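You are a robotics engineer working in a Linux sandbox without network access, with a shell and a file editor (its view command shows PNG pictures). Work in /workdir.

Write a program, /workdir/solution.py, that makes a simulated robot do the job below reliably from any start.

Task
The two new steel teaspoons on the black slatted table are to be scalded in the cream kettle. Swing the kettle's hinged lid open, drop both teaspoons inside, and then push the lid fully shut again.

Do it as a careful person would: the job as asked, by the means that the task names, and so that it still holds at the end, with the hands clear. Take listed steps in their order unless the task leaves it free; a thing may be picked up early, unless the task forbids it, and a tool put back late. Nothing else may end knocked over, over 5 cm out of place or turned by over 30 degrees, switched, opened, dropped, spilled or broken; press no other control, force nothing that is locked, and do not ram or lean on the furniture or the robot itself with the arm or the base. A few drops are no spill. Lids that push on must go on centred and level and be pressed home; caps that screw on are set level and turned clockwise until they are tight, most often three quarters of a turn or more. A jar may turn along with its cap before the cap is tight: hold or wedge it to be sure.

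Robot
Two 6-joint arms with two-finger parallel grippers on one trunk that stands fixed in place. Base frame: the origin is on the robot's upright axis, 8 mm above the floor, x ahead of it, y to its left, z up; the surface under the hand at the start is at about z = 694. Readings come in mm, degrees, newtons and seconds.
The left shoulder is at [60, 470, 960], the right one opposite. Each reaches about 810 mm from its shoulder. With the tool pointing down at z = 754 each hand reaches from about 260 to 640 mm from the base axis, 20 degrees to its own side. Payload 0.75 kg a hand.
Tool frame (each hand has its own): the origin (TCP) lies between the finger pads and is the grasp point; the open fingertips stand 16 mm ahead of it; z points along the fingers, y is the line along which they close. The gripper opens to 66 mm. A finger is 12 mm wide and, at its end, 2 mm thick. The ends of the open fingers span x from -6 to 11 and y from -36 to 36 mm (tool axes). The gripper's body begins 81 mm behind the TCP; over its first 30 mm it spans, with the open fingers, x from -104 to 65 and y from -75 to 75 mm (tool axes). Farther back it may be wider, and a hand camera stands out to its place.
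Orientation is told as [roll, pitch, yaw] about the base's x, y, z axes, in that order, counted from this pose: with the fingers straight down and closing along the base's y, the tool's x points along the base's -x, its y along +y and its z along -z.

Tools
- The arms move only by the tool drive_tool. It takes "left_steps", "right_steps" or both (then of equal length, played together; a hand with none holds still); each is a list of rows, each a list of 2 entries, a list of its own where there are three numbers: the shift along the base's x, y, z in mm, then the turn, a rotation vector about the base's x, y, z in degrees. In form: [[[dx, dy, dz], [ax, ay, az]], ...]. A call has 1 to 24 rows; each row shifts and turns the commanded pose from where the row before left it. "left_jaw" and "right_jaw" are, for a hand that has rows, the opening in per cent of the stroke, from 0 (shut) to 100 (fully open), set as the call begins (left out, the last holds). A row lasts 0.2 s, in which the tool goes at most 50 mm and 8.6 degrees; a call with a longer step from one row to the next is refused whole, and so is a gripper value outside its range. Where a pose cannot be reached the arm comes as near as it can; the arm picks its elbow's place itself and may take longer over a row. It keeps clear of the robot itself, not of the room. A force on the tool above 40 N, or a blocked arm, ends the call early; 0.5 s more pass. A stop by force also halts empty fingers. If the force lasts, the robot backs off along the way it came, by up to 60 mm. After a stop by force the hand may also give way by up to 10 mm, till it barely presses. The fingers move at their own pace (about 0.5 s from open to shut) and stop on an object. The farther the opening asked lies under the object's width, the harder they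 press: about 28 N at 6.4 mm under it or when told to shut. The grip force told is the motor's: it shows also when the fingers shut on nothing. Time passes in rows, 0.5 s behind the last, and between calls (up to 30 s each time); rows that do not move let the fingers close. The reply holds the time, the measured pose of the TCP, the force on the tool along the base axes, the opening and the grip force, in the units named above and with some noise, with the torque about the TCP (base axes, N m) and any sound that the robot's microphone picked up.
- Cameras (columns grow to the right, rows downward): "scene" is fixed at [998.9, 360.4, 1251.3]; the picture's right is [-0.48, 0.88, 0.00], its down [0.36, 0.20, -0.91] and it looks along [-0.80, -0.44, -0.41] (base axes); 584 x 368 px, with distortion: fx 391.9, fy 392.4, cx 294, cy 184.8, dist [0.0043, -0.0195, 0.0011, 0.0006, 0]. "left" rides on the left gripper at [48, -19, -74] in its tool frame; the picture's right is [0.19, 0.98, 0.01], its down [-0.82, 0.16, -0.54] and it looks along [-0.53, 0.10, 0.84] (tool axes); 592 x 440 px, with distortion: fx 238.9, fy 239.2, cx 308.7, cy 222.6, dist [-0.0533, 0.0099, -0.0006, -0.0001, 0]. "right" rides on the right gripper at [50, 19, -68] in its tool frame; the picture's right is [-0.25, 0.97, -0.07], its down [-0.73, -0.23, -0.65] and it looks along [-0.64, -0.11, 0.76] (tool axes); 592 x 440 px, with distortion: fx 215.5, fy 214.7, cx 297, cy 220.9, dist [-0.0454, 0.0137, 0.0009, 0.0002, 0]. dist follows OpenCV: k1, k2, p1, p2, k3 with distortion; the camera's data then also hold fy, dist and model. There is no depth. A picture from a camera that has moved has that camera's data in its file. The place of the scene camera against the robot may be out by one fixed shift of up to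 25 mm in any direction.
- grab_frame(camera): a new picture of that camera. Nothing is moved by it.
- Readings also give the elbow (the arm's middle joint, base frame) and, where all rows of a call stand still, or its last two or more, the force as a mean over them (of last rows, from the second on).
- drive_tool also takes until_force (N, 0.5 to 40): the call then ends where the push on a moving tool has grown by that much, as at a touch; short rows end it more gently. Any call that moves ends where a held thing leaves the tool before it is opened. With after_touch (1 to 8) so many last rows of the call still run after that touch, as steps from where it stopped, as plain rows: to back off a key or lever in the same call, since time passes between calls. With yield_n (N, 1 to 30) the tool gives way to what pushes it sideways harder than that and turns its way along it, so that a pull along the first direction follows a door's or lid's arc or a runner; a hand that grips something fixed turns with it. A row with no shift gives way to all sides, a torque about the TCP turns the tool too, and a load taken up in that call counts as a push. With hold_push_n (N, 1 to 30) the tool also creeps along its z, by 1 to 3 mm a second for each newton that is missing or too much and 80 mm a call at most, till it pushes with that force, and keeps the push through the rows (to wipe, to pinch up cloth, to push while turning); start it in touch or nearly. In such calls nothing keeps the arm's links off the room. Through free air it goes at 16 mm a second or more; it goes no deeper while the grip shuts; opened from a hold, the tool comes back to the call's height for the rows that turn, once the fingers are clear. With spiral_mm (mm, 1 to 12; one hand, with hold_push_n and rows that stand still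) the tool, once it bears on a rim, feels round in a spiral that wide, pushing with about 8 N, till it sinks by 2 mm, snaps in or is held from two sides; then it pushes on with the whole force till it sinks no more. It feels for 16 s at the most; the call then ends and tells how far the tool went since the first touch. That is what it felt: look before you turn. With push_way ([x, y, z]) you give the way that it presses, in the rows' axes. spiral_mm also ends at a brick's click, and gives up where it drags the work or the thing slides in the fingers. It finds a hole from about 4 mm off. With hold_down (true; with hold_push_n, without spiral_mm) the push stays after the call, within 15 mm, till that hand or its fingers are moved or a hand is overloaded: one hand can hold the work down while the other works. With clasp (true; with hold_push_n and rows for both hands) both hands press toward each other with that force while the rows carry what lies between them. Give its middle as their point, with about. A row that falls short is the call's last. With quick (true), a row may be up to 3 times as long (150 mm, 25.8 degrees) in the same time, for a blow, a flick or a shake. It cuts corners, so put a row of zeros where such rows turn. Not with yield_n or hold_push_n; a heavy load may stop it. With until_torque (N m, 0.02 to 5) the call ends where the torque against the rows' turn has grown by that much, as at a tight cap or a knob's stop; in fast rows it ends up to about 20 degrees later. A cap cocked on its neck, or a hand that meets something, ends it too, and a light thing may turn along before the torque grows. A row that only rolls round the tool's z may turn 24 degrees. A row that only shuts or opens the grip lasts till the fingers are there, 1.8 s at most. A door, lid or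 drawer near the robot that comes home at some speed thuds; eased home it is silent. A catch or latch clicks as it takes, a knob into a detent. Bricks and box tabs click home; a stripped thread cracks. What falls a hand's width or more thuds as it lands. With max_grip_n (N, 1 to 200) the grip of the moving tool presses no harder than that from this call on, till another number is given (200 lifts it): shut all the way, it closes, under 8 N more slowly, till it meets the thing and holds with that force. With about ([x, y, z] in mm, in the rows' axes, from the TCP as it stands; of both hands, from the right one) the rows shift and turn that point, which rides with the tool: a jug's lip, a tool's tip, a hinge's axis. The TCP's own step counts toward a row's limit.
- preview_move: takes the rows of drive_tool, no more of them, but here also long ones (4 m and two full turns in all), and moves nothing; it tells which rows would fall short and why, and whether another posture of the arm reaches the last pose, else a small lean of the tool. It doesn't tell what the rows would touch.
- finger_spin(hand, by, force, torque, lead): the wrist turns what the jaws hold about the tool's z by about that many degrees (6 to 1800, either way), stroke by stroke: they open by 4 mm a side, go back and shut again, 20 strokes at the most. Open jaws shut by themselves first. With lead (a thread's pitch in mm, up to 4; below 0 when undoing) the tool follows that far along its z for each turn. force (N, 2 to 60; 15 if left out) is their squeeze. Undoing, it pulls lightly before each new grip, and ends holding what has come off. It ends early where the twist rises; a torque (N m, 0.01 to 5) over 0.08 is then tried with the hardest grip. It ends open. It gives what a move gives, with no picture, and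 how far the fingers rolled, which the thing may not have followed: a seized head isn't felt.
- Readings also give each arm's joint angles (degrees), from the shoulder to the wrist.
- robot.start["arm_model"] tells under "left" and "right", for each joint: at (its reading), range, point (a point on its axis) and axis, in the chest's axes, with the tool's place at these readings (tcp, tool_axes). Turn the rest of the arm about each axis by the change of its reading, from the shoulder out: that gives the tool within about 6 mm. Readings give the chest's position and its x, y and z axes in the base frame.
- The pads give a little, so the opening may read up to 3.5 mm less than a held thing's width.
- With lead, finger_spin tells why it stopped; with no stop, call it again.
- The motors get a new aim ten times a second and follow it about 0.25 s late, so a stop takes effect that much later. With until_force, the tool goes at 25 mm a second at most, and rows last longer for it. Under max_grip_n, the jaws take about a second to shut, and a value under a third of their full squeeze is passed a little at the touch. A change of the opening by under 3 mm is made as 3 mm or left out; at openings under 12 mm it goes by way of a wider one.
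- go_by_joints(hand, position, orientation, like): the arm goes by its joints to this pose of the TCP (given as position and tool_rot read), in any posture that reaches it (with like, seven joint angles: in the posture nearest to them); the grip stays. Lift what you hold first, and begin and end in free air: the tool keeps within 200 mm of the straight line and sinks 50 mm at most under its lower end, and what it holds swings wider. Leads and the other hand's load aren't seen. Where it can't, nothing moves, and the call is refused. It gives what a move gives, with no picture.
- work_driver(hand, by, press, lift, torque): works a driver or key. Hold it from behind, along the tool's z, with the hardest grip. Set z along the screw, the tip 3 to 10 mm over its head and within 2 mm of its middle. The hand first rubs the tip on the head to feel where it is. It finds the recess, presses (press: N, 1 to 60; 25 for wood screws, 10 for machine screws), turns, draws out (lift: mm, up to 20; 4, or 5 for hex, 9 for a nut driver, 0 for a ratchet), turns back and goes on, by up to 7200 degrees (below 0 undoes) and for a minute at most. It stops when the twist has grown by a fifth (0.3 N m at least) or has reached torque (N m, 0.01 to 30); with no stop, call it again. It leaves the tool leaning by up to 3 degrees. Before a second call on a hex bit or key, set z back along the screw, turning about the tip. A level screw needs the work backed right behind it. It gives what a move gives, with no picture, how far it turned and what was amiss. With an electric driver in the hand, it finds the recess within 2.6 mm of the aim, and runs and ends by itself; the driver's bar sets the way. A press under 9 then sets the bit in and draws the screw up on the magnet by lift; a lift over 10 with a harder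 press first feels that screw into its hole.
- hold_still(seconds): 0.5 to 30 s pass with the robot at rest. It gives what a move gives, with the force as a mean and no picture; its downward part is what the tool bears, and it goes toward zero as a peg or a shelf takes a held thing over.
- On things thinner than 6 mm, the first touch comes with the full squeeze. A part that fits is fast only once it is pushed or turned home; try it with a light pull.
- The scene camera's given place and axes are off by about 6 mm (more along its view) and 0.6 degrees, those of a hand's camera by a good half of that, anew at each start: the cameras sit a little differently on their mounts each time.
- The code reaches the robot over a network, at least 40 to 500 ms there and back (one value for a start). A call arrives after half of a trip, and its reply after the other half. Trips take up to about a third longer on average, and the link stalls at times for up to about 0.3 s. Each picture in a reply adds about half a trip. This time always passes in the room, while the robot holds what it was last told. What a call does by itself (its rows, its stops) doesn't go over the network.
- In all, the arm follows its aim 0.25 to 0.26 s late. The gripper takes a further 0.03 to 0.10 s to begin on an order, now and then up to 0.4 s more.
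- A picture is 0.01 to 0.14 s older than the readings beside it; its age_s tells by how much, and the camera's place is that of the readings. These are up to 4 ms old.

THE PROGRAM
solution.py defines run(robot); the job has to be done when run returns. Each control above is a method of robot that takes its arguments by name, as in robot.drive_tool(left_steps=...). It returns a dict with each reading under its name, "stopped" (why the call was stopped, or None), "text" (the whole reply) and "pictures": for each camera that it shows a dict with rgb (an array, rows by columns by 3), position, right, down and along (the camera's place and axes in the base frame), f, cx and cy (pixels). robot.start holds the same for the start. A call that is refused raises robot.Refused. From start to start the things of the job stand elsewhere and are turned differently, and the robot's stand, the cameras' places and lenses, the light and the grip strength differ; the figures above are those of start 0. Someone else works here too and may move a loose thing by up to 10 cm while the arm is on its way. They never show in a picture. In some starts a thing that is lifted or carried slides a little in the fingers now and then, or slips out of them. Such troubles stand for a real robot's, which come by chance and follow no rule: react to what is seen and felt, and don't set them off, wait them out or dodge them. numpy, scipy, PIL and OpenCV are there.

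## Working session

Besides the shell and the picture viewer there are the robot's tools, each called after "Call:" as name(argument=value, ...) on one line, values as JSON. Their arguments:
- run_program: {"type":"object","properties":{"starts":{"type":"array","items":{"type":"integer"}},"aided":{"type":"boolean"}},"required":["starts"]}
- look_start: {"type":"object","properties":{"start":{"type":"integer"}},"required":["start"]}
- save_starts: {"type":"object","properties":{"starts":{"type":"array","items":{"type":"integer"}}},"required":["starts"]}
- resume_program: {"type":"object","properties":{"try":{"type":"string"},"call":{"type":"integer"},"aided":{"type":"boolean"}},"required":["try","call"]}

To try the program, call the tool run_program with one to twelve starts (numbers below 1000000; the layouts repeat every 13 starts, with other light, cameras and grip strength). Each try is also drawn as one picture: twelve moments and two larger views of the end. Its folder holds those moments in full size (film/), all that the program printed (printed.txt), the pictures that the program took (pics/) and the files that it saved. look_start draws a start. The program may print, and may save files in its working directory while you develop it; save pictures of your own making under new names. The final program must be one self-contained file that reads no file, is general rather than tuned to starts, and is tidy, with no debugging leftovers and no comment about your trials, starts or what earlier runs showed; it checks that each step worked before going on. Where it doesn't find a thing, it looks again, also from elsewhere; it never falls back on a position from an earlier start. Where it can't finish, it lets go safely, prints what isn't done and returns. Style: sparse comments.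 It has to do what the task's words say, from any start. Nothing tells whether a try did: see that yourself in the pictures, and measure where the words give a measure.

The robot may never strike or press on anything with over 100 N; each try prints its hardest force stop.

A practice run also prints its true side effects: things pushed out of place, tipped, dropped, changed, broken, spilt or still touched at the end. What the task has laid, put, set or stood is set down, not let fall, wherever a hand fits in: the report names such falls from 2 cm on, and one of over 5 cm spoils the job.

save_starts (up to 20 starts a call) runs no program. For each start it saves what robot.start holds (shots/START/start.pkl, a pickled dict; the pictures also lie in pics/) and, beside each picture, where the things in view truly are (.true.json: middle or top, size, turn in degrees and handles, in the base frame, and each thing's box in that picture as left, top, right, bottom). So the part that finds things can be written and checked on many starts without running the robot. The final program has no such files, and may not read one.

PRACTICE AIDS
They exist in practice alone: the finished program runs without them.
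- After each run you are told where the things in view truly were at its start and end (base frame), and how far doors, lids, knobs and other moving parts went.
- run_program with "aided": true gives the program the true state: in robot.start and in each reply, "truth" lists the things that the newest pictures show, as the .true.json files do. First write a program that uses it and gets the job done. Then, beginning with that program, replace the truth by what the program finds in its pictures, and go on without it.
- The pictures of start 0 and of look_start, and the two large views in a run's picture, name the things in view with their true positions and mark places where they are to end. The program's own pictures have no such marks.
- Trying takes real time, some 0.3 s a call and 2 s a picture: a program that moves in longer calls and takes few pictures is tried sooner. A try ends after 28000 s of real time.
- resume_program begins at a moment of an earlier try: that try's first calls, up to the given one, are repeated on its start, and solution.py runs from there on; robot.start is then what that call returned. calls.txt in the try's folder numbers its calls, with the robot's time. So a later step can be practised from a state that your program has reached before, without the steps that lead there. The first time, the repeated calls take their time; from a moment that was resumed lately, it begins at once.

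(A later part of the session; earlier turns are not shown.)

Call:
run_program(starts=[400,401,402,403,404,405,406,407,408,409,410,411], aided=false)

```text
start 400: the program ran to its end; ended at 601 s after 231 calls; force stops 0; side effects: none; picture: runs/052_start400/film.png
truly, at the start (base frame, mm): kettle lid middle [450.0, -201.0, 901.0], turned to -0.0 degrees (shut 0.0, open 82.0); teaspoon middle [370.0, 98.0, 709.0], turned 104.0 degrees; kettle middle [454.0, -174.0, 800.0], turned 82.0 degrees; teaspoon middle [421.0, 276.0, 709.0], turned -101.0 degrees
truly, at the end (base frame, mm): kettle lid middle [447.0, -202.0, 901.0], turned to -0.0 degrees (shut 0.0, open 82.0); teaspoon middle [450.0, -214.0, 723.0], turned 36.0 degrees; kettle middle [452.0, -175.0, 800.0], turned 81.0 degrees; paper cup middle [471.0, -645.0, 758.0], turned -94.0 degrees
truly, parts that move: kettle lid turns from 0 (shut) to 82 (open) degrees: -0 at the start, -0 to 82 on the way, -0 at the end; kettle switch turns from 0 (shut) to 14 (open) degrees: -0 at the start, -0 to -0 on the way, 0 at the end
Done: check the cameras.
Done: find the kettle.
Done: find the teaspoons.
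Done: open the lid.
Done: drop both teaspoons in.
Done: push the lid shut.
Done: leave things in their places.

start 401: the program ran to its end; ended at 861 s after 367 calls; force stops 0; side effects: none; picture: runs/052_start401/film.png
truly, at the start (base frame, mm): kettle lid middle [418.0, -245.0, 896.0], turned to -0.0 degrees (shut 0.0, open 82.0); teaspoon middle [388.0, 4.0, 704.0], turned 156.0 degrees; kettle middle [390.0, -247.0, 795.0], turned -176.0 degrees; teaspoon middle [508.0, 23.0, 704.0], turned -98.0 degrees
truly, at the end (base frame, mm): kettle lid middle [417.0, -304.0, 896.0], turned to -0.0 degrees (shut 0.0, open 82.0); kettle middle [389.0, -306.0, 795.0], turned -175.0 degrees; paper cup middle [465.0, -685.0, 753.0], turned -73.0 degrees
truly, parts that move: kettle lid turns from 0 (shut) to 82 (open) degrees: -0 at the start, -0 to 82 on the way, -0 at the end; kettle switch turns from 0 (shut) to 14 (open) degrees: -0 at the start, -0 to -0 on the way, 0 at the end
Done: check the cameras.
Done: find the kettle.
Done: find the teaspoons.
Done: open the lid.
Trying again: stopped in row 4 (right hand): the held thing left the tool
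Trying again: stopped in row 9 (left hand): the held thing left the tool
Done: drop both teaspoons in.
Done: push the lid shut.
Done: leave things in their places.

start 402: the program ran to its end; ended at 533 s after 207 calls; force stops 0; side effects: none; picture: runs/052_start402/film.png
truly, at the start (base frame, mm): kettle lid middle [409.0, -189.0, 905.0], turned to -0.0 degrees (shut 0.0, open 82.0); teaspoon middle [392.0, 54.0, 713.0], turned -32.0 degrees; kettle middle [409.0, -217.0, 804.0], turned -89.0 degrees; teaspoon middle [353.0, 177.0, 713.0], turned 26.0 degrees; kettle switch middle [313.0, -242.0, 728.0], turned to -0.0 degrees (shut 0.0, open 14.0)
truly, at the end (base frame, mm): kettle lid middle [410.0, -185.0, 905.0], turned to -0.0 degrees (shut 0.0, open 82.0); teaspoon middle [403.0, -191.0, 730.0], turned 158.0 degrees; kettle middle [411.0, -213.0, 804.0], turned -88.0 degrees; paper cup middle [375.0, -591.0, 762.0], turned -105.0 degrees
truly, parts that move: kettle lid turns from 0 (shut) to 82 (open) degrees: -0 at the start, -0 to 82 on the way, -0 at the end; kettle switch turns from 0 (shut) to 14 (open) degrees: -0 at the start, -0 to -0 on the way, 0 at the end
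Done: check the cameras.
Done: find the kettle.
Done: find the teaspoons.
Done: open the lid.
Trying again: the fingers missed the teaspoon
Done: drop both teaspoons in.
Done: push the lid shut.
Done: leave things in their places.

start 403: the program ran to its end; ended at 681 s after 227 calls; force stops 0; side effects: none; picture: runs/052_start403/film.png
truly, at the start (base frame, mm): kettle lid middle [456.0, -113.0, 901.0], turned to -0.0 degrees (shut 0.0, open 82.0); teaspoon middle [457.0, 121.0, 709.0], turned 3.0 degrees; kettle middle [441.0, -90.0, 800.0], turned 123.0 degrees; teaspoon middle [328.0, 269.0, 709.0], turned 35.0 degrees; paper cup middle [473.0, -597.0, 758.0], turned -87.0 degrees; kettle switch middle [509.0, -17.0, 724.0], turned to -0.0 degrees (shut 0.0, open 14.0)
truly, at the end (base frame, mm): kettle lid middle [452.0, -114.0, 901.0], turned to -0.0 degrees (shut 0.0, open 82.0); kettle middle [438.0, -90.0, 800.0], turned 122.0 degrees; paper cup middle [473.0, -597.0, 758.0], turned -87.0 degrees
truly, parts that move: kettle lid turns from 0 (shut) to 82 (open) degrees: -0 at the start, -0 to 82 on the way, -0 at the end; kettle switch turns from 0 (shut) to 14 (open) degrees: -0 at the start, -0 to -0 on the way, 0 at the end
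Done: check the cameras.
Done: find the kettle.
Done: find the teaspoons.
Done: open the lid.
Trying again: stopped in row 10 (left hand): the held thing left the tool
Done: drop both teaspoons in.
Done: push the lid shut.
Done: leave things in their places.

start 404: the program ran to its end; ended at 765 s after 304 calls; force stops 0; side effects: none; picture: runs/052_start404/film.png
truly, at the start (base frame, mm): kettle lid middle [367.0, -168.0, 899.0], turned to -0.0 degrees (shut 0.0, open 82.0); teaspoon middle [359.0, 71.0, 707.0], turned -68.0 degrees; kettle middle [391.0, -154.0, 798.0], turned 32.0 degrees; teaspoon middle [365.0, 280.0, 707.0], turned -1.0 degrees; kettle switch middle [462.0, -223.0, 722.0], turned to -0.0 degrees (shut 0.0, open 14.0)
truly, at the end (base frame, mm): kettle lid middle [363.0, -163.0, 899.0], turned to -0.0 degrees (shut 0.0, open 82.0); kettle middle [388.0, -149.0, 798.0], turned 29.0 degrees; paper cup middle [494.0, -580.0, 756.0], turned -51.0 degrees
truly, parts that move: kettle lid turns from 0 (shut) to 82 (open) degrees: -0 at the start, -0 to 82 on the way, -0 at the end; kettle switch turns from 0 (shut) to 14 (open) degrees: -0 at the start, -0 to -0 on the way, 0 at the end
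Done: check the cameras.
Done: find the kettle.
Done: find the teaspoons.
Done: open the lid.
Trying again: stopped in row 7 (left hand): the held thing left the tool
Trying again: the fingers missed the teaspoon
Trying again: stopped in row 17 (left hand): the held thing left the tool
Done: drop both teaspoons in.
Done: push the lid shut.
Done: leave things in their places.

start 405: the program ran to its end; ended at 625 s after 252 calls; force stops 0; side effects: none; picture: runs/052_start405/film.png
truly, at the start (base frame, mm): kettle lid middle [501.0, -285.0, 903.0], turned to -0.0 degrees (shut 0.0, open 82.0); teaspoon middle [417.0, -25.0, 711.0], turned 49.0 degrees; kettle middle [509.0, -258.0, 802.0], turned 75.0 degrees; teaspoon middle [414.0, 162.0, 711.0], turned -50.0 degrees
truly, at the end (base frame, mm): kettle lid middle [487.0, -282.0, 903.0], turned to -0.0 degrees (shut 0.0, open 82.0); kettle middle [496.0, -256.0, 802.0], turned 72.0 degrees; teaspoon middle [474.0, -275.0, 725.0], turned 47.0 degrees; paper cup middle [408.0, -734.0, 760.0], turned -71.0 degrees
truly, parts that move: kettle lid turns from 0 (shut) to 82 (open) degrees: -0 at the start, -0 to 82 on the way, -0 at the end; kettle switch turns from 0 (shut) to 14 (open) degrees: -0 at the start, -0 to -0 on the way, 0 at the end
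Done: check the cameras.
Done: find the kettle.
Done: find the teaspoons.
Done: open the lid.
Trying again: stopped in row 5 (right hand): the held thing left the tool
Done: drop both teaspoons in.
Done: push the lid shut.
Done: leave things in their places.

start 406: the program ran to its end; ended at 483 s after 189 calls; force stops 0; side effects: none; picture: runs/052_start406/film.png
truly, at the start (base frame, mm): kettle lid middle [485.0, -35.0, 909.0], turned to -0.0 degrees (shut 0.0, open 82.0); teaspoon middle [382.0, 187.0, 718.0], turned -56.0 degrees; kettle middle [478.0, -62.0, 809.0], turned -104.0 degrees; teaspoon middle [306.0, 234.0, 718.0], turned -86.0 degrees; paper cup middle [571.0, -572.0, 767.0], turned -92.0 degrees; kettle switch middle [378.0, -62.0, 733.0], turned to -0.0 degrees (shut 0.0, open 14.0)
truly, at the end (base frame, mm): kettle lid middle [484.0, -35.0, 909.0], turned to -0.0 degrees (shut 0.0, open 82.0); teaspoon middle [479.0, -36.0, 733.0], turned 134.0 degrees; kettle middle [478.0, -62.0, 809.0], turned -102.0 degrees; teaspoon middle [493.0, -28.0, 732.0], turned 113.0 degrees
truly, parts that move: kettle lid turns from 0 (shut) to 82 (open) degrees: -0 at the start, -0 to 82 on the way, -0 at the end; kettle switch turns from 0 (shut) to 14 (open) degrees: -0 at the start, -0 to -0 on the way, 0 at the end
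Done: check the cameras.
Done: find the kettle.
Done: find the teaspoons.
Done: open the lid.
Trying again: the fingers missed the teaspoon
Done: drop both teaspoons in.
Done: push the lid shut.
Done: leave things in their places.

start 407: the program ran to its end; ended at 589 s after 238 calls; force stops 0; side effects: none; picture: runs/052_start407/film.png
truly, at the start (base frame, mm): kettle lid middle [496.0, -257.0, 897.0], turned to -0.0 degrees (shut 0.0, open 82.0); teaspoon middle [365.0, 91.0, 706.0], turned -18.0 degrees; kettle middle [493.0, -229.0, 797.0], turned 97.0 degrees; teaspoon middle [452.0, 241.0, 706.0], turned 119.0 degrees
truly, at the end (base frame, mm): kettle lid middle [493.0, -261.0, 897.0], turned to -0.0 degrees (shut 0.0, open 82.0); kettle middle [491.0, -233.0, 797.0], turned 96.0 degrees; teaspoon middle [496.0, -262.0, 721.0], turned 29.0 degrees; paper cup middle [391.0, -663.0, 755.0], turned -108.0 degrees
truly, parts that move: kettle lid turns from 0 (shut) to 82 (open) degrees: -0 at the start, -0 to 82 on the way, -0 at the end; kettle switch turns from 0 (shut) to 14 (open) degrees: -0 at the start, -0 to -0 on the way, 0 at the end
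Done: check the cameras.
Done: find the kettle.
Done: find the teaspoons.
Done: open the lid.
Done: drop both teaspoons in.
Done: push the lid shut.
Done: leave things in their places.

start 408: the program ran to its end; ended at 406 s after 178 calls; force stops 0; side effects: none; picture: runs/052_start408/film.png
truly, at the start (base frame, mm): kettle lid middle [488.0, -12.0, 906.0], turned to -0.0 degrees (shut 0.0, open 82.0); teaspoon middle [318.0, 114.0, 714.0], turned -79.0 degrees; kettle middle [488.0, -40.0, 805.0], turned -90.0 degrees; teaspoon middle [382.0, 246.0, 714.0], turned -74.0 degrees; paper cup middle [488.0, -570.0, 764.0], turned -87.0 degrees
truly, at the end (base frame, mm): kettle lid middle [489.0, -9.0, 906.0], turned to -0.0 degrees (shut 0.0, open 82.0); teaspoon middle [479.0, -4.0, 729.0], turned 84.0 degrees; kettle middle [487.0, -37.0, 805.0], turned -92.0 degrees; teaspoon middle [508.0, -7.0, 738.0], turned 81.0 degrees; paper cup middle [488.0, -570.0, 764.0], turned -87.0 degrees
truly, parts that move: kettle lid turns from 0 (shut) to 82 (open) degrees: -0 at the start, -0 to 82 on the way, -0 at the end; kettle switch turns from 0 (shut) to 14 (open) degrees: -0 at the start, -0 to -0 on the way, 0 at the end
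Done: check the cameras.
Done: find the kettle.
Done: find the teaspoons.
Done: open the lid.
Done: drop both teaspoons in.
Done: push the lid shut.
Done: leave things in their places.

start 409: the program ran to its end; ended at 438 s after 186 calls; force stops 0; side effects: none; picture: runs/052_start409/film.png
truly, at the start (base frame, mm): kettle lid middle [437.0, -203.0, 909.0], turned to -0.0 degrees (shut 0.0, open 82.0); teaspoon middle [435.0, -49.0, 717.0], turned -26.0 degrees; kettle middle [465.0, -210.0, 808.0], turned -14.0 degrees; teaspoon middle [437.0, 118.0, 717.0], turned -42.0 degrees; kettle switch middle [465.0, -310.0, 732.0], turned to -0.0 degrees (shut 0.0, open 14.0)
truly, at the end (base frame, mm): kettle lid middle [438.0, -202.0, 909.0], turned to -0.0 degrees (shut 0.0, open 82.0); kettle middle [465.0, -210.0, 808.0], turned -14.0 degrees; teaspoon middle [420.0, -207.0, 731.0], turned -68.0 degrees; paper cup middle [446.0, -738.0, 766.0], turned -118.0 degrees
truly, parts that move: kettle lid turns from 0 (shut) to 82 (open) degrees: -0 at the start, -0 to 82 on the way, -0 at the end; kettle switch turns from 0 (shut) to 14 (open) degrees: -0 at the start, -0 to -0 on the way, 0 at the end
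Done: check the cameras.
Done: find the kettle.
Done: find the teaspoons.
Done: open the lid.
Done: drop both teaspoons in.
Done: push the lid shut.
Done: leave things in their places.

start 410: the program ran to its end; ended at 579 s after 232 calls; force stops 0; side effects: none; picture: runs/052_start410/film.png
truly, at the start (base frame, mm): kettle lid middle [401.0, -64.0, 899.0], turned to -0.0 degrees (shut 0.0, open 82.0); teaspoon middle [297.0, 100.0, 708.0], turned -11.0 degrees; kettle middle [375.0, -54.0, 798.0], turned 160.0 degrees; teaspoon middle [419.0, 200.0, 708.0], turned -106.0 degrees; kettle switch middle [385.0, 45.0, 723.0], turned to -0.0 degrees (shut 0.0, open 14.0)
truly, at the end (base frame, mm): kettle lid middle [383.0, -125.0, 899.0], turned to -0.0 degrees (shut 0.0, open 82.0); kettle middle [357.0, -115.0, 798.0], turned 161.0 degrees; teaspoon middle [396.0, -122.0, 720.0], turned 111.0 degrees; paper cup middle [379.0, -671.0, 757.0], turned -67.0 degrees
truly, parts that move: kettle lid turns from 0 (shut) to 82 (open) degrees: -0 at the start, -0 to 82 on the way, -0 at the end; kettle switch turns from 0 (shut) to 14 (open) degrees: -0 at the start, -0 to -0 on the way, 0 at the end
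Done: check the cameras.
Done: find the kettle.
Done: find the teaspoons.
Trying again: the kettle has moved
Done: open the lid.
Done: drop both teaspoons in.
Done: push the lid shut.
Done: leave things in their places.

start 411: the program ran to its end; ended at 525 s after 219 calls; force stops 0; side effects: none; picture: runs/052_start411/film.png
truly, at the start (base frame, mm): kettle lid middle [544.0, -94.0, 894.0], turned to -0.0 degrees (shut 0.0, open 82.0); teaspoon middle [391.0, 62.0, 702.0], turned -35.0 degrees; kettle middle [530.0, -118.0, 793.0], turned -118.0 degrees; teaspoon middle [431.0, 274.0, 702.0], turned 73.0 degrees; kettle switch middle [434.0, -94.0, 717.0], turned to -0.0 degrees (shut 0.0, open 14.0)
truly, at the end (base frame, mm): kettle lid middle [544.0, -90.0, 894.0], turned to -0.0 degrees (shut 0.0, open 82.0); kettle middle [538.0, -117.0, 793.0], turned -103.0 degrees; paper cup middle [490.0, -551.0, 751.0], turned -88.0 degrees
truly, parts that move: kettle lid turns from 0 (shut) to 82 (open) degrees: -0 at the start, -0 to 82 on the way, -0 at the end; kettle switch turns from 0 (shut) to 14 (open) degrees: -0 at the start, -0 to -0 on the way, 0 at the end
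Done: check the cameras.
Done: find the kettle.
Done: find the teaspoons.
Done: open the lid.
Done: drop both teaspoons in.
Done: push the lid shut.
Done: leave things in their places.
```

```bash
cd /workdir && cat src/*.py | cmp - solution.py && echo same && wc solution.py && ls runs | tail -14 && ls runs/052_start403
```

```text
same
 1676  9406 77052 solution.py
051_start320
051_start323
052_start400
052_start401
052_start402
052_start403
052_start404
052_start405
052_start406
052_start407
052_start408
052_start409
052_start410
052_start411
calls.txt
film
film.png
pics
printed.txt
solution.py
```

View /workdir/runs/052_start403/film.png

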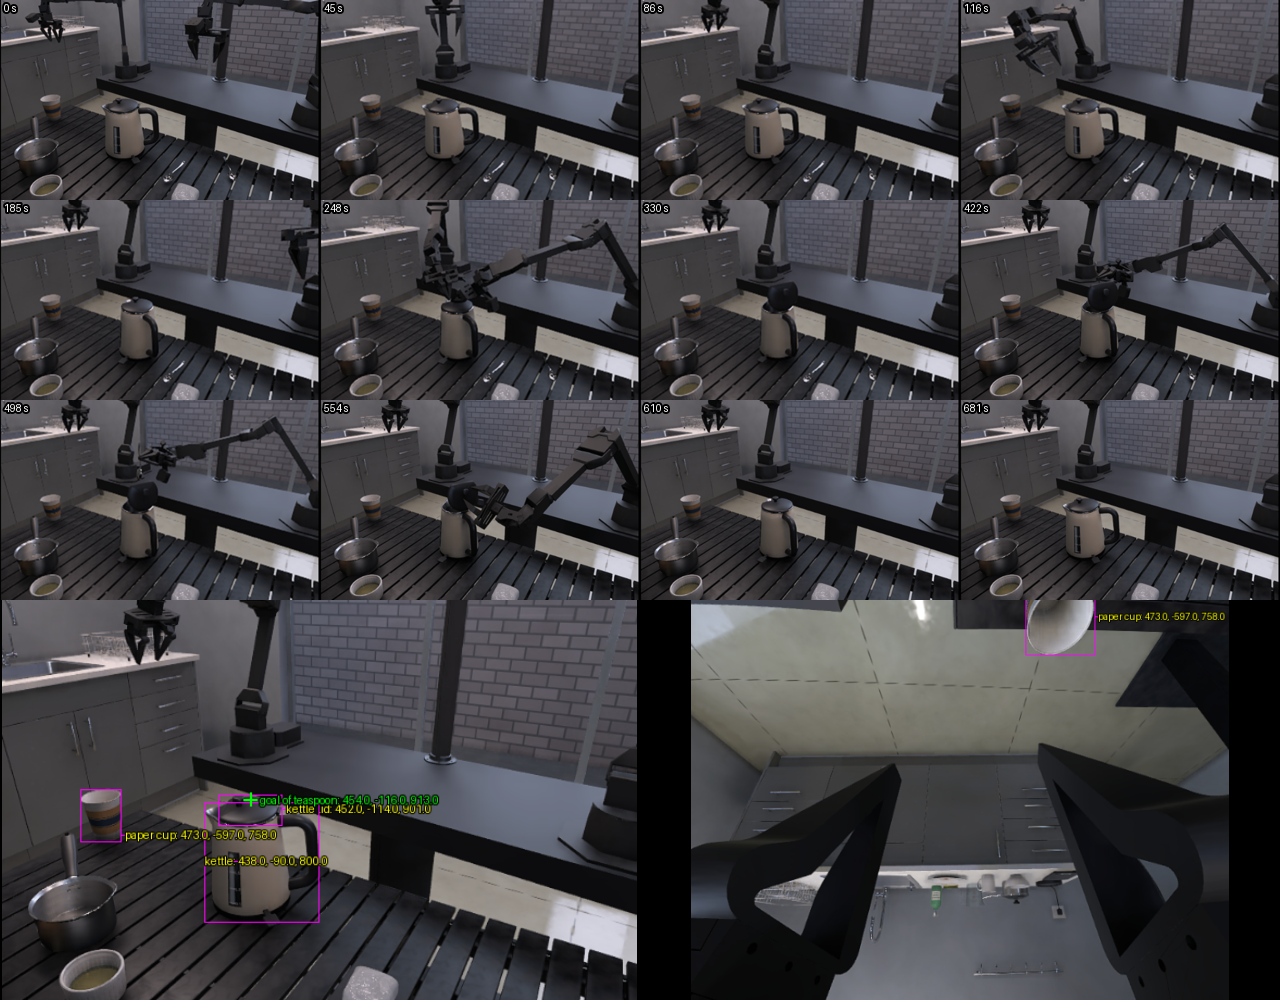

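View /workdir/runs/052_start401/film.png

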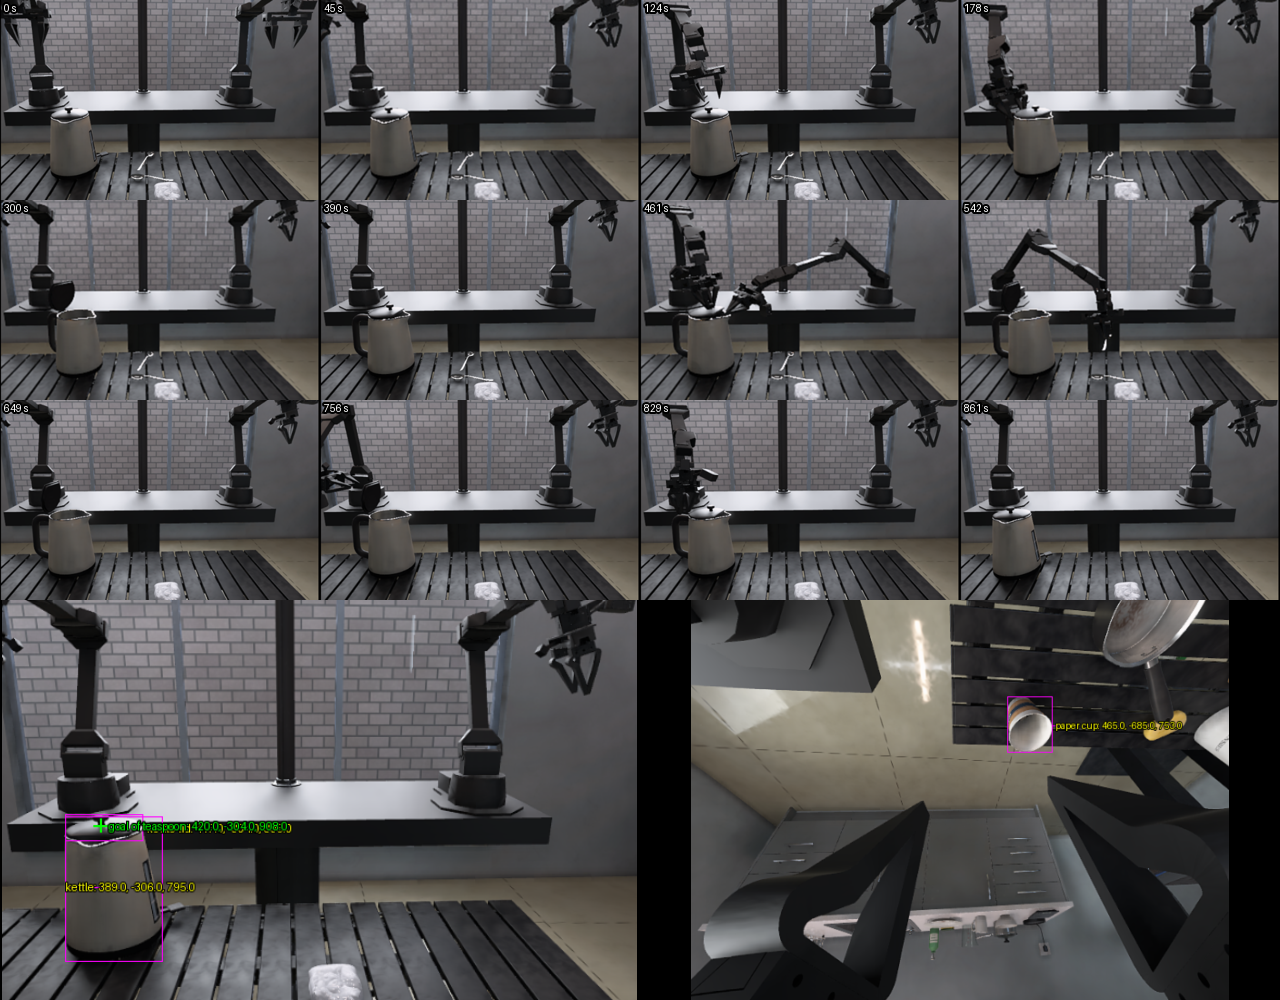

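View /workdir/runs/052_start404/film.png

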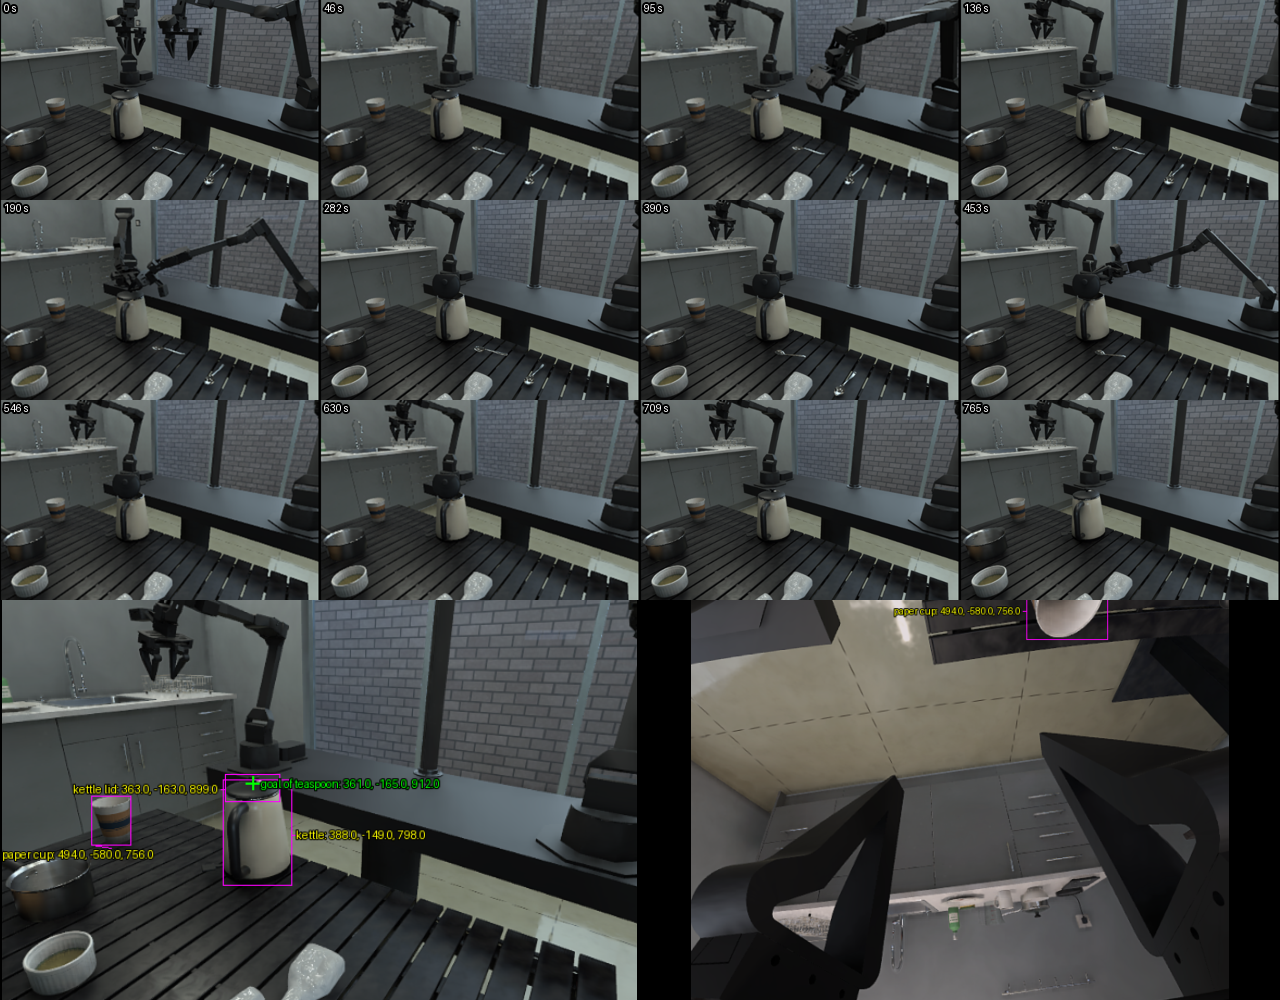

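```bash
cd /workdir && for s in 401 403 404; do echo == $s; cat runs/052_start$s/printed.txt; done
```

```text
== 401
Done: check the cameras.
Done: find the kettle.
Done: find the teaspoons.
Done: open the lid.
Trying again: stopped in row 4 (right hand): the held thing left the tool
Trying again: stopped in row 9 (left hand): the held thing left the tool
Done: drop both teaspoons in.
Done: push the lid shut.
Done: leave things in their places.
== 403
Done: check the cameras.
Done: find the kettle.
Done: find the teaspoons.
Done: open the lid.
Trying again: stopped in row 10 (left hand): the held thing left the tool
Done: drop both teaspoons in.
Done: push the lid shut.
Done: leave things in their places.
== 404
Done: check the cameras.
Done: find the kettle.
Done: find the teaspoons.
Done: open the lid.
Trying again: stopped in row 7 (left hand): the held thing left the tool
Trying again: the fingers missed the teaspoon
Trying again: stopped in row 17 (left hand): the held thing left the tool
Done: drop both teaspoons in.
Done: push the lid shut.
Done: leave things in their places.
```

```bash
cd /workdir && wc -l runs/052_start401/calls.txt && awk '{print substr($0,1,170)}' runs/052_start401/calls.txt | sed -n 1,400p | grep -n -i -E "thud|click|stopp|left the" | head -40; ls runs/052_start401/pics | grep scene | grep png; cat src/h_job.py
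```

```text
367 runs/052_start401/calls.txt
000_scene.png
003_scene.png
007_scene.png
033_scene.png
049_scene.png
050_scene.png
058_scene.png
064_scene.png
067_scene.png
078_scene.png
085_scene.png
088_scene.png
098_scene.png
107_scene.png
111_scene.png
124_scene.png
127_scene.png
161_scene.png
167_scene.png
183_scene.png
193_scene.png
196_scene.png
204_scene.png
212_scene.png
215_scene.png
226_scene.png
233_scene.png
268_scene.png
273_scene.png
288_scene.png
294_scene.png
312_scene.png
318_scene.png
322_scene.png
348_scene.png
354_scene.png
357_scene.png
375_scene.png
380_scene.png
385_scene.png
388_scene.png
396_scene.png


# The job

EMPTY = 0.7
# A harder squeeze can roll the flat handle over between the pads.
SPOON_SQUEEZE = 10


class Job(Rig):
    def __init__(self, robot):
        super().__init__(robot)
        self.inside = self.maybe_inside = 0

    @property
    def surely_left(self):
        return self.inside + self.maybe_inside < 2

    def attempt(self, step, tries):
        for left in reversed(range(tries)):
            try:
                return step()
            except (Trouble, self.robot.Refused) as trouble:
                if not left:
                    raise
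                print(f"Trying again: {trouble}")
                self.stand_back()

    def let_go(self, arm):
        """Ease off, open the fingers and leave by the way they came."""
        if arm.way_out is not None:
            (way, opening), arm.way_out = arm.way_out, None
            arm.relax()
            arm.open_to(opening)
            arm.line(arm.p + arm.R @ way)

    def stand_back(self):
        for arm in self.arms:
            if arm.hold is not None and arm.opening < EMPTY:
                # A spoon that slipped over the mouth may be inside; a search of the table settles it.
                self.maybe_inside += length((arm.p - self.kettle.p)[:2]) < 110
                arm.hold, arm.load, self.spoons, self.likely = None, (), [], arm.p * [1, 1, 0]
        for move in (self.let_go, self.put_spoon_back, self.park, self.park):
            for arm in sorted(self.arms, key=lambda arm: -arm.p[2]):
                try:
                    move(arm)
                except (Trouble, self.robot.Refused) as trouble:
                    print(f"While standing back: {trouble}")

    def reach_for(self, arm, pose, opening, back):
        """Bring the fingers to pose(0) on the kettle by way of pose(back), looking as they near it."""
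        p, R = pose(back)
        arm.travel(p, R)
        arm.open_to(opening)
        arm.way_out = (p - pose(0)[0]) @ R, opening
        for distance, within in ((back / 2, 3.0), (0, 1.5)):
            if self.check_kettle() > 18:
                raise Trouble("the kettle has moved")
            self.align(arm, self.hand_view(arm))
            self.handled |= not distance
            arm.settle(*pose(distance), within)

    def reach_knob(self, arm, hold):
        self.reach_for(arm, lambda back: knob_pose(self.kettle, hold, self.kettle.lid, back), KNOB_OPENING, 45)

    def pinch(self, arm, what):
        arm.grip(0)
        if not 17 < arm.opening < 30:
            raise Trouble(f"the fingers missed the {what}")

    def slide_kettle(self, goal):
        plan = plan_slide(self.arms, self.kettle, goal)
        if plan is None:
            raise Trouble("the kettle's handle is out of reach")
        arm, way = plan
        self.park(self.other(arm))
        self.reach_for(arm, lambda back: handle_pose(self.kettle, way, back), HANDLE_OPENING, HOLDING_BACK)
        self.pinch(arm, "handle")
        poses = [handle_pose(self.kettle.toward(goal, share), way) for share in np.linspace(0.1, 1, 10)]
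        self.kettle = self.kettle.toward(goal, 1)
        arm.drive([arm.joints(p + 3 * UP, R) for p, R in poses], 5)
        self.let_go(arm)
        self.check_lid()

    def unlatch(self, puller, holder):
        """Pull harder little by little, holding the kettle down the firmer, till the lid comes up."""
        height = puller.p[2]
        for _ in range(24):
            puller.strain(2)
            if puller.p[2] > height + 5:
                puller.strained = 0.0
                return
            if puller.push < -33:
                break
            if holder.push < min(4 - puller.push, 25):
                holder.strain(-3.0)
        raise Trouble("the lid's catch did not give")

    def swing(self, arm, hold, start, end):
        """A light pinch lets the knob turn in the fingers, and a slightly low arc keeps the kettle on the table."""
        arm.grip(0, 8)
        angles = np.linspace(start, end, int(abs(end - start) / 6) + 2)[1:]
        for stretch in np.array_split(angles, len(angles) // 5 + 1):
            poses = [knob_pose(self.kettle, hold, angle) for angle in stretch]
            arm.drive([arm.joints(p - 3 * UP, R) for p, R in poses], 5)
            self.kettle = self.kettle.with_lid(stretch[-1])
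            if arm.opening < 8:
                raise Trouble("the knob slipped out of the fingers")

    def open_lid(self):
        if self.check_lid():
            return
        for limit in (1.6, 2.2, 2.2):
            plan = plan_opening(self.arms, self.kettle, limit)
            goal = None if plan else handier_place(self.arms, self.kettle, self.table, self.obstacles())
            if goal is None:
                break
            self.slide_kettle(goal)
        plan = plan or plan_opening(self.arms, self.kettle)
        if plan is None:
            raise Trouble("the two arms cannot both reach the kettle")
        puller, hold, holder, way = plan
        self.park(puller)
        self.reach_for(holder, lambda back: spout_pose(self.kettle, way, back), 0, HOLDING_BACK)
        if not holder.press(16):
            raise Trouble("the kettle is not held down")
        self.reach_knob(puller, hold)
        self.pinch(puller, "knob")
        self.unlatch(puller, holder)
        holder.relax()
        self.swing(puller, hold, 5, LID_AJAR)
        self.let_go(holder)
        self.park(holder)
        self.swing(puller, hold, LID_AJAR, LID_OPEN + 1)
        self.let_go(puller)
        if not self.check_lid():
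            raise Trouble("the lid did not stay open")
        self.sounds = ""

    def choose_hold(self, place):
        options = []
        for arm in self.arms:
            for cost, hold in spoon_holds(arm, place, self.kettle.distance):
                options.append((-cost - min(plan_drop(arm, self.kettle, spoon_balls(hold))[0], RELAY_COST), arm, hold))
        if not options:
            raise Trouble("a teaspoon lies out of reach")
        return best_first(options)[0][1:]

    def spoon_views(self, arm, hold, place):
        """A view from just before the grip, where the arm can go there, and then one from farther above."""
        def worth(cameras, sees):
            spoon = placed(SPOON_BALLS[:, :3], place)[0]
            steepness = unit(cameras - spoon.mean(0))[:, 2]
            return sees(spoon).mean(1) * clear_sight(cameras, spoon, self.kettle).mean(1) * steepness

        p, R = spoon_look_pose(place, hold)
        if np.isfinite(pose_cost(arm, p[None], R[None], self.kettle.distance, STROKE)[0]):
            self.park(self.other(arm))
            arm.open_to(STROKE)
            arm.travel(p, R)
            yield self.hand_view(arm)
        yield self.look_at(place * [1, 1, 0], 240, worth, [arm])

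    def eye_spoon(self, place):
        """Look closely till the spoon is where the hand expects it. Returns the arm, its hold and the place."""
        for _ in range(4):
            arm, hold = self.choose_hold(place)
            for view in self.spoon_views(arm, hold, place):
                found = [(score - length(seen[:2] - place[:2]) / 500, seen)
                         for score, seen in self.spoons_in(view, place, [170, 170])
                         if score > SPOON_SEEN or same_spoon(seen, place)]
                if found:
                    break
            else:
                return None
            expected, place = place, best_first(found)[0][1]
            if same_spoon(place, expected) and np.isfinite(spoon_cost(arm, place, hold[None], self.kettle.distance)[0]):
                return arm, hold, place
        return None

    def pick(self, arm, hold, place):
        """After meeting the table the next grip is a little higher, after finding nothing a little lower."""
        p, R = spoon_pose(place, hold)
        arm.open_to(SPOON_OPENING)
        arm.travel(p + 40 * UP, R)
        arm.way_out = 70 * R[2], SPOON_OPENING
        try:
            arm.settle(p + (18 + arm.trim) * UP, R, 2.5)
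            arm.settle(p + arm.trim * UP, R, 2.0, 8)
            arm.grip(0, SPOON_SQUEEZE)
        except Trouble:
            arm.trim += 4
            raise
        if not EMPTY < arm.opening < 12:
            arm.trim += 3 if arm.opening > EMPTY else -1.5
            raise Trouble("the fingers missed the teaspoon")
        arm.way_out, arm.hold, arm.load, arm.picked_at = None, hold, spoon_balls(hold), place
        self.maybe_inside = min(self.maybe_inside, 1 - self.inside)
        arm.line(p + 80 * UP, R, 12)

    def check_grip(self, arm):
        if arm.opening < EMPTY:
            raise Trouble("the teaspoon slipped out of the fingers")

    def release(self, arm, opening, way_out):
        self.check_grip(arm)
        self.sounds = ""
        arm.grip(opening)
        arm.hold, arm.load, arm.way_out = None, (), (way_out @ arm.R, opening)

    def lay_down(self, arm, place):
        p, R = spoon_pose(place, arm.hold * UNTWISTED)
        arm.travel(p + 70 * UP, R)
        arm.settle(p + 15 * UP, R, 3)
        arm.settle(p + arm.trim * UP, R, 2, 6)
        self.release(arm, SPOON_OPENING, 70 * UP)
        self.spoons.insert(0, place)
        self.let_go(arm)

    def put_spoon_back(self, arm):
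        if arm.hold is not None:
            self.lay_down(arm, arm.picked_at)

    def deliver(self, arm):
        """Drop the held spoon in, or lay it ready for the other arm. It stays held if the kettle has moved."""
        self.check_grip(arm)
        cost, above, p, R = plan_drop(arm, self.kettle, arm.load)
        if cost > RELAY_COST and cost > plan_drop(self.other(arm), self.kettle, arm.load)[0]:
            place = plan_relay(arm, self.other(arm), arm.hold, self.kettle, self.table, self.obstacles())
            if place is not None:
                self.lay_down(arm, place)
                return
        if not np.isfinite(cost):
            raise Trouble("the kettle's mouth is out of reach")
        arm.travel(above, R, 28)
        if self.check_kettle() > 12:
            return
        arm.settle(above, R, 3)
        arm.settle(p, R, 3, 10)
        self.release(arm, DROP_OPENING, above - p)
        for jiggle in (12, -16, 12, 0):
            if "thud" not in self.sounds:
                arm.grip(DROP_OPENING + jiggle)
        self.inside += "thud" in self.sounds
        self.maybe_inside += "thud" not in self.sounds
        self.let_go(arm)

    def next_spoon(self):
        """The arm, its hold and the place for a teaspoon that lies on the table, or None."""
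        self.spoons = self.spoons[:2 - self.inside - self.maybe_inside]
        for afresh in (False, True):
            if afresh:
                self.survey(2 - self.inside, SPOON_LIKELY if self.surely_left else SPOON_SURE)
            while self.spoons:
                target = self.eye_spoon(self.spoons.pop(0))
                if target:
                    return target
        return None

    def load_spoons(self):
        for _ in range(20):
            carrier = next((arm for arm in self.arms if arm.hold is not None), None)
            if carrier:
                self.deliver(carrier)
                continue
            if self.inside == 2:
                return
            self.open_lid()
            target = self.next_spoon()
            if target:
                self.pick(*target)
            elif self.surely_left:
                raise Trouble("a teaspoon is not found")
            else:
                return
        raise Trouble("the teaspoons do not get into the kettle")

    def shut_lid(self):
        top = LID_OPEN if self.check_lid() else 0
        cost, arm, hold = plan_swing(self.arms, self.kettle, top)
        if not np.isfinite(cost):
            raise Trouble("the lid is out of reach")
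        self.park(self.other(arm))
        self.reach_knob(arm, hold)
        if self.kettle.open:
            self.pinch(arm, "knob")
            self.swing(arm, hold, self.kettle.lid, 4)
            arm.grip(KNOB_OPENING)
        arm.way_out = 50 * arm.R[2], KNOB_OPENING
        arm.line(*knob_pose(self.kettle, hold, 0), 6)
        arm.press(26, lambda: "click" in self.sounds)
        self.let_go(arm)
        if self.check_lid() or "click" not in self.sounds:
            raise Trouble("the lid has not clicked home")

    def put_kettle_back(self):
        for _ in range(3):
            if self.kettle.apart(self.home) < 25:
                return
            self.slide_kettle(self.home)
        raise Trouble("the kettle is not back in its place")

    def tidy_up(self):
        for arm in self.arms:
            self.put_spoon_back(arm)
        if self.home:
            self.check_lid()
            self.put_kettle_back()


def run(robot):
    job = Job(robot)
    work = [("check the cameras", job.calibrate, 2), ("find the kettle", job.agree_on_kettle, 4),
            ("find the teaspoons", lambda: job.survey(2), 2), ("open the lid", job.open_lid, 7),
            ("drop both teaspoons in", job.load_spoons, 8), ("push the lid shut", job.shut_lid, 5)]
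    for steps in (work, [("leave things in their places", job.tidy_up, 4)]):
        try:
            while steps:
                job.attempt(*steps[0][1:])
                print(f"Done: {steps.pop(0)[0]}.")
        except (Trouble, robot.Refused) as trouble:
            print(f"Giving up: {trouble}. Not done: {', '.join(step[0] for step in steps)}.")
        job.stand_back()
```

```bash
cd /workdir && cat dev/t87.py; sed -n 1,12p runs/052_start401/calls.txt
```

```text
import sys,glob,cv2,numpy as np,os
run=sys.argv[1]; x0,y0,x1,y1=map(int,sys.argv[2].split(',')); cols=int(sys.argv[3]); sc=float(sys.argv[4]) if len(sys.argv)>4 else 1
ims=[]
for f in sorted(glob.glob(f'/workdir/runs/{run}/pics/*_scene.png'))[2:]:
    im=cv2.resize(cv2.imread(f)[y0:y1,x0:x1],None,fx=sc,fy=sc,interpolation=cv2.INTER_CUBIC); im=(255*(im/255.)**.7).astype(np.uint8)
    cv2.line(im,(im.shape[1]//2,0),(im.shape[1]//2,999),(0,0,255),1)
    cv2.putText(im,os.path.basename(f)[:3],(2,14),0,.5,(0,255,255),1); ims.append(im)
while len(ims)%cols: ims.append(0*ims[0])
cv2.imwrite('m1.png',np.vstack([np.hstack(ims[i:i+cols]) for i in range(0,len(ims),cols)]))
1 0.1 s grab_frame
2 0.2 s grab_frame
3 0.3 s grab_frame
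4 4.5 s drive_tool
5 7.7 s drive_tool
6 7.7 s grab_frame
7 8.8 s drive_tool
8 8.9 s grab_frame
9 12.1 s drive_tool
10 12.2 s grab_frame
11 16.2 s drive_tool
12 16.3 s grab_frame
```

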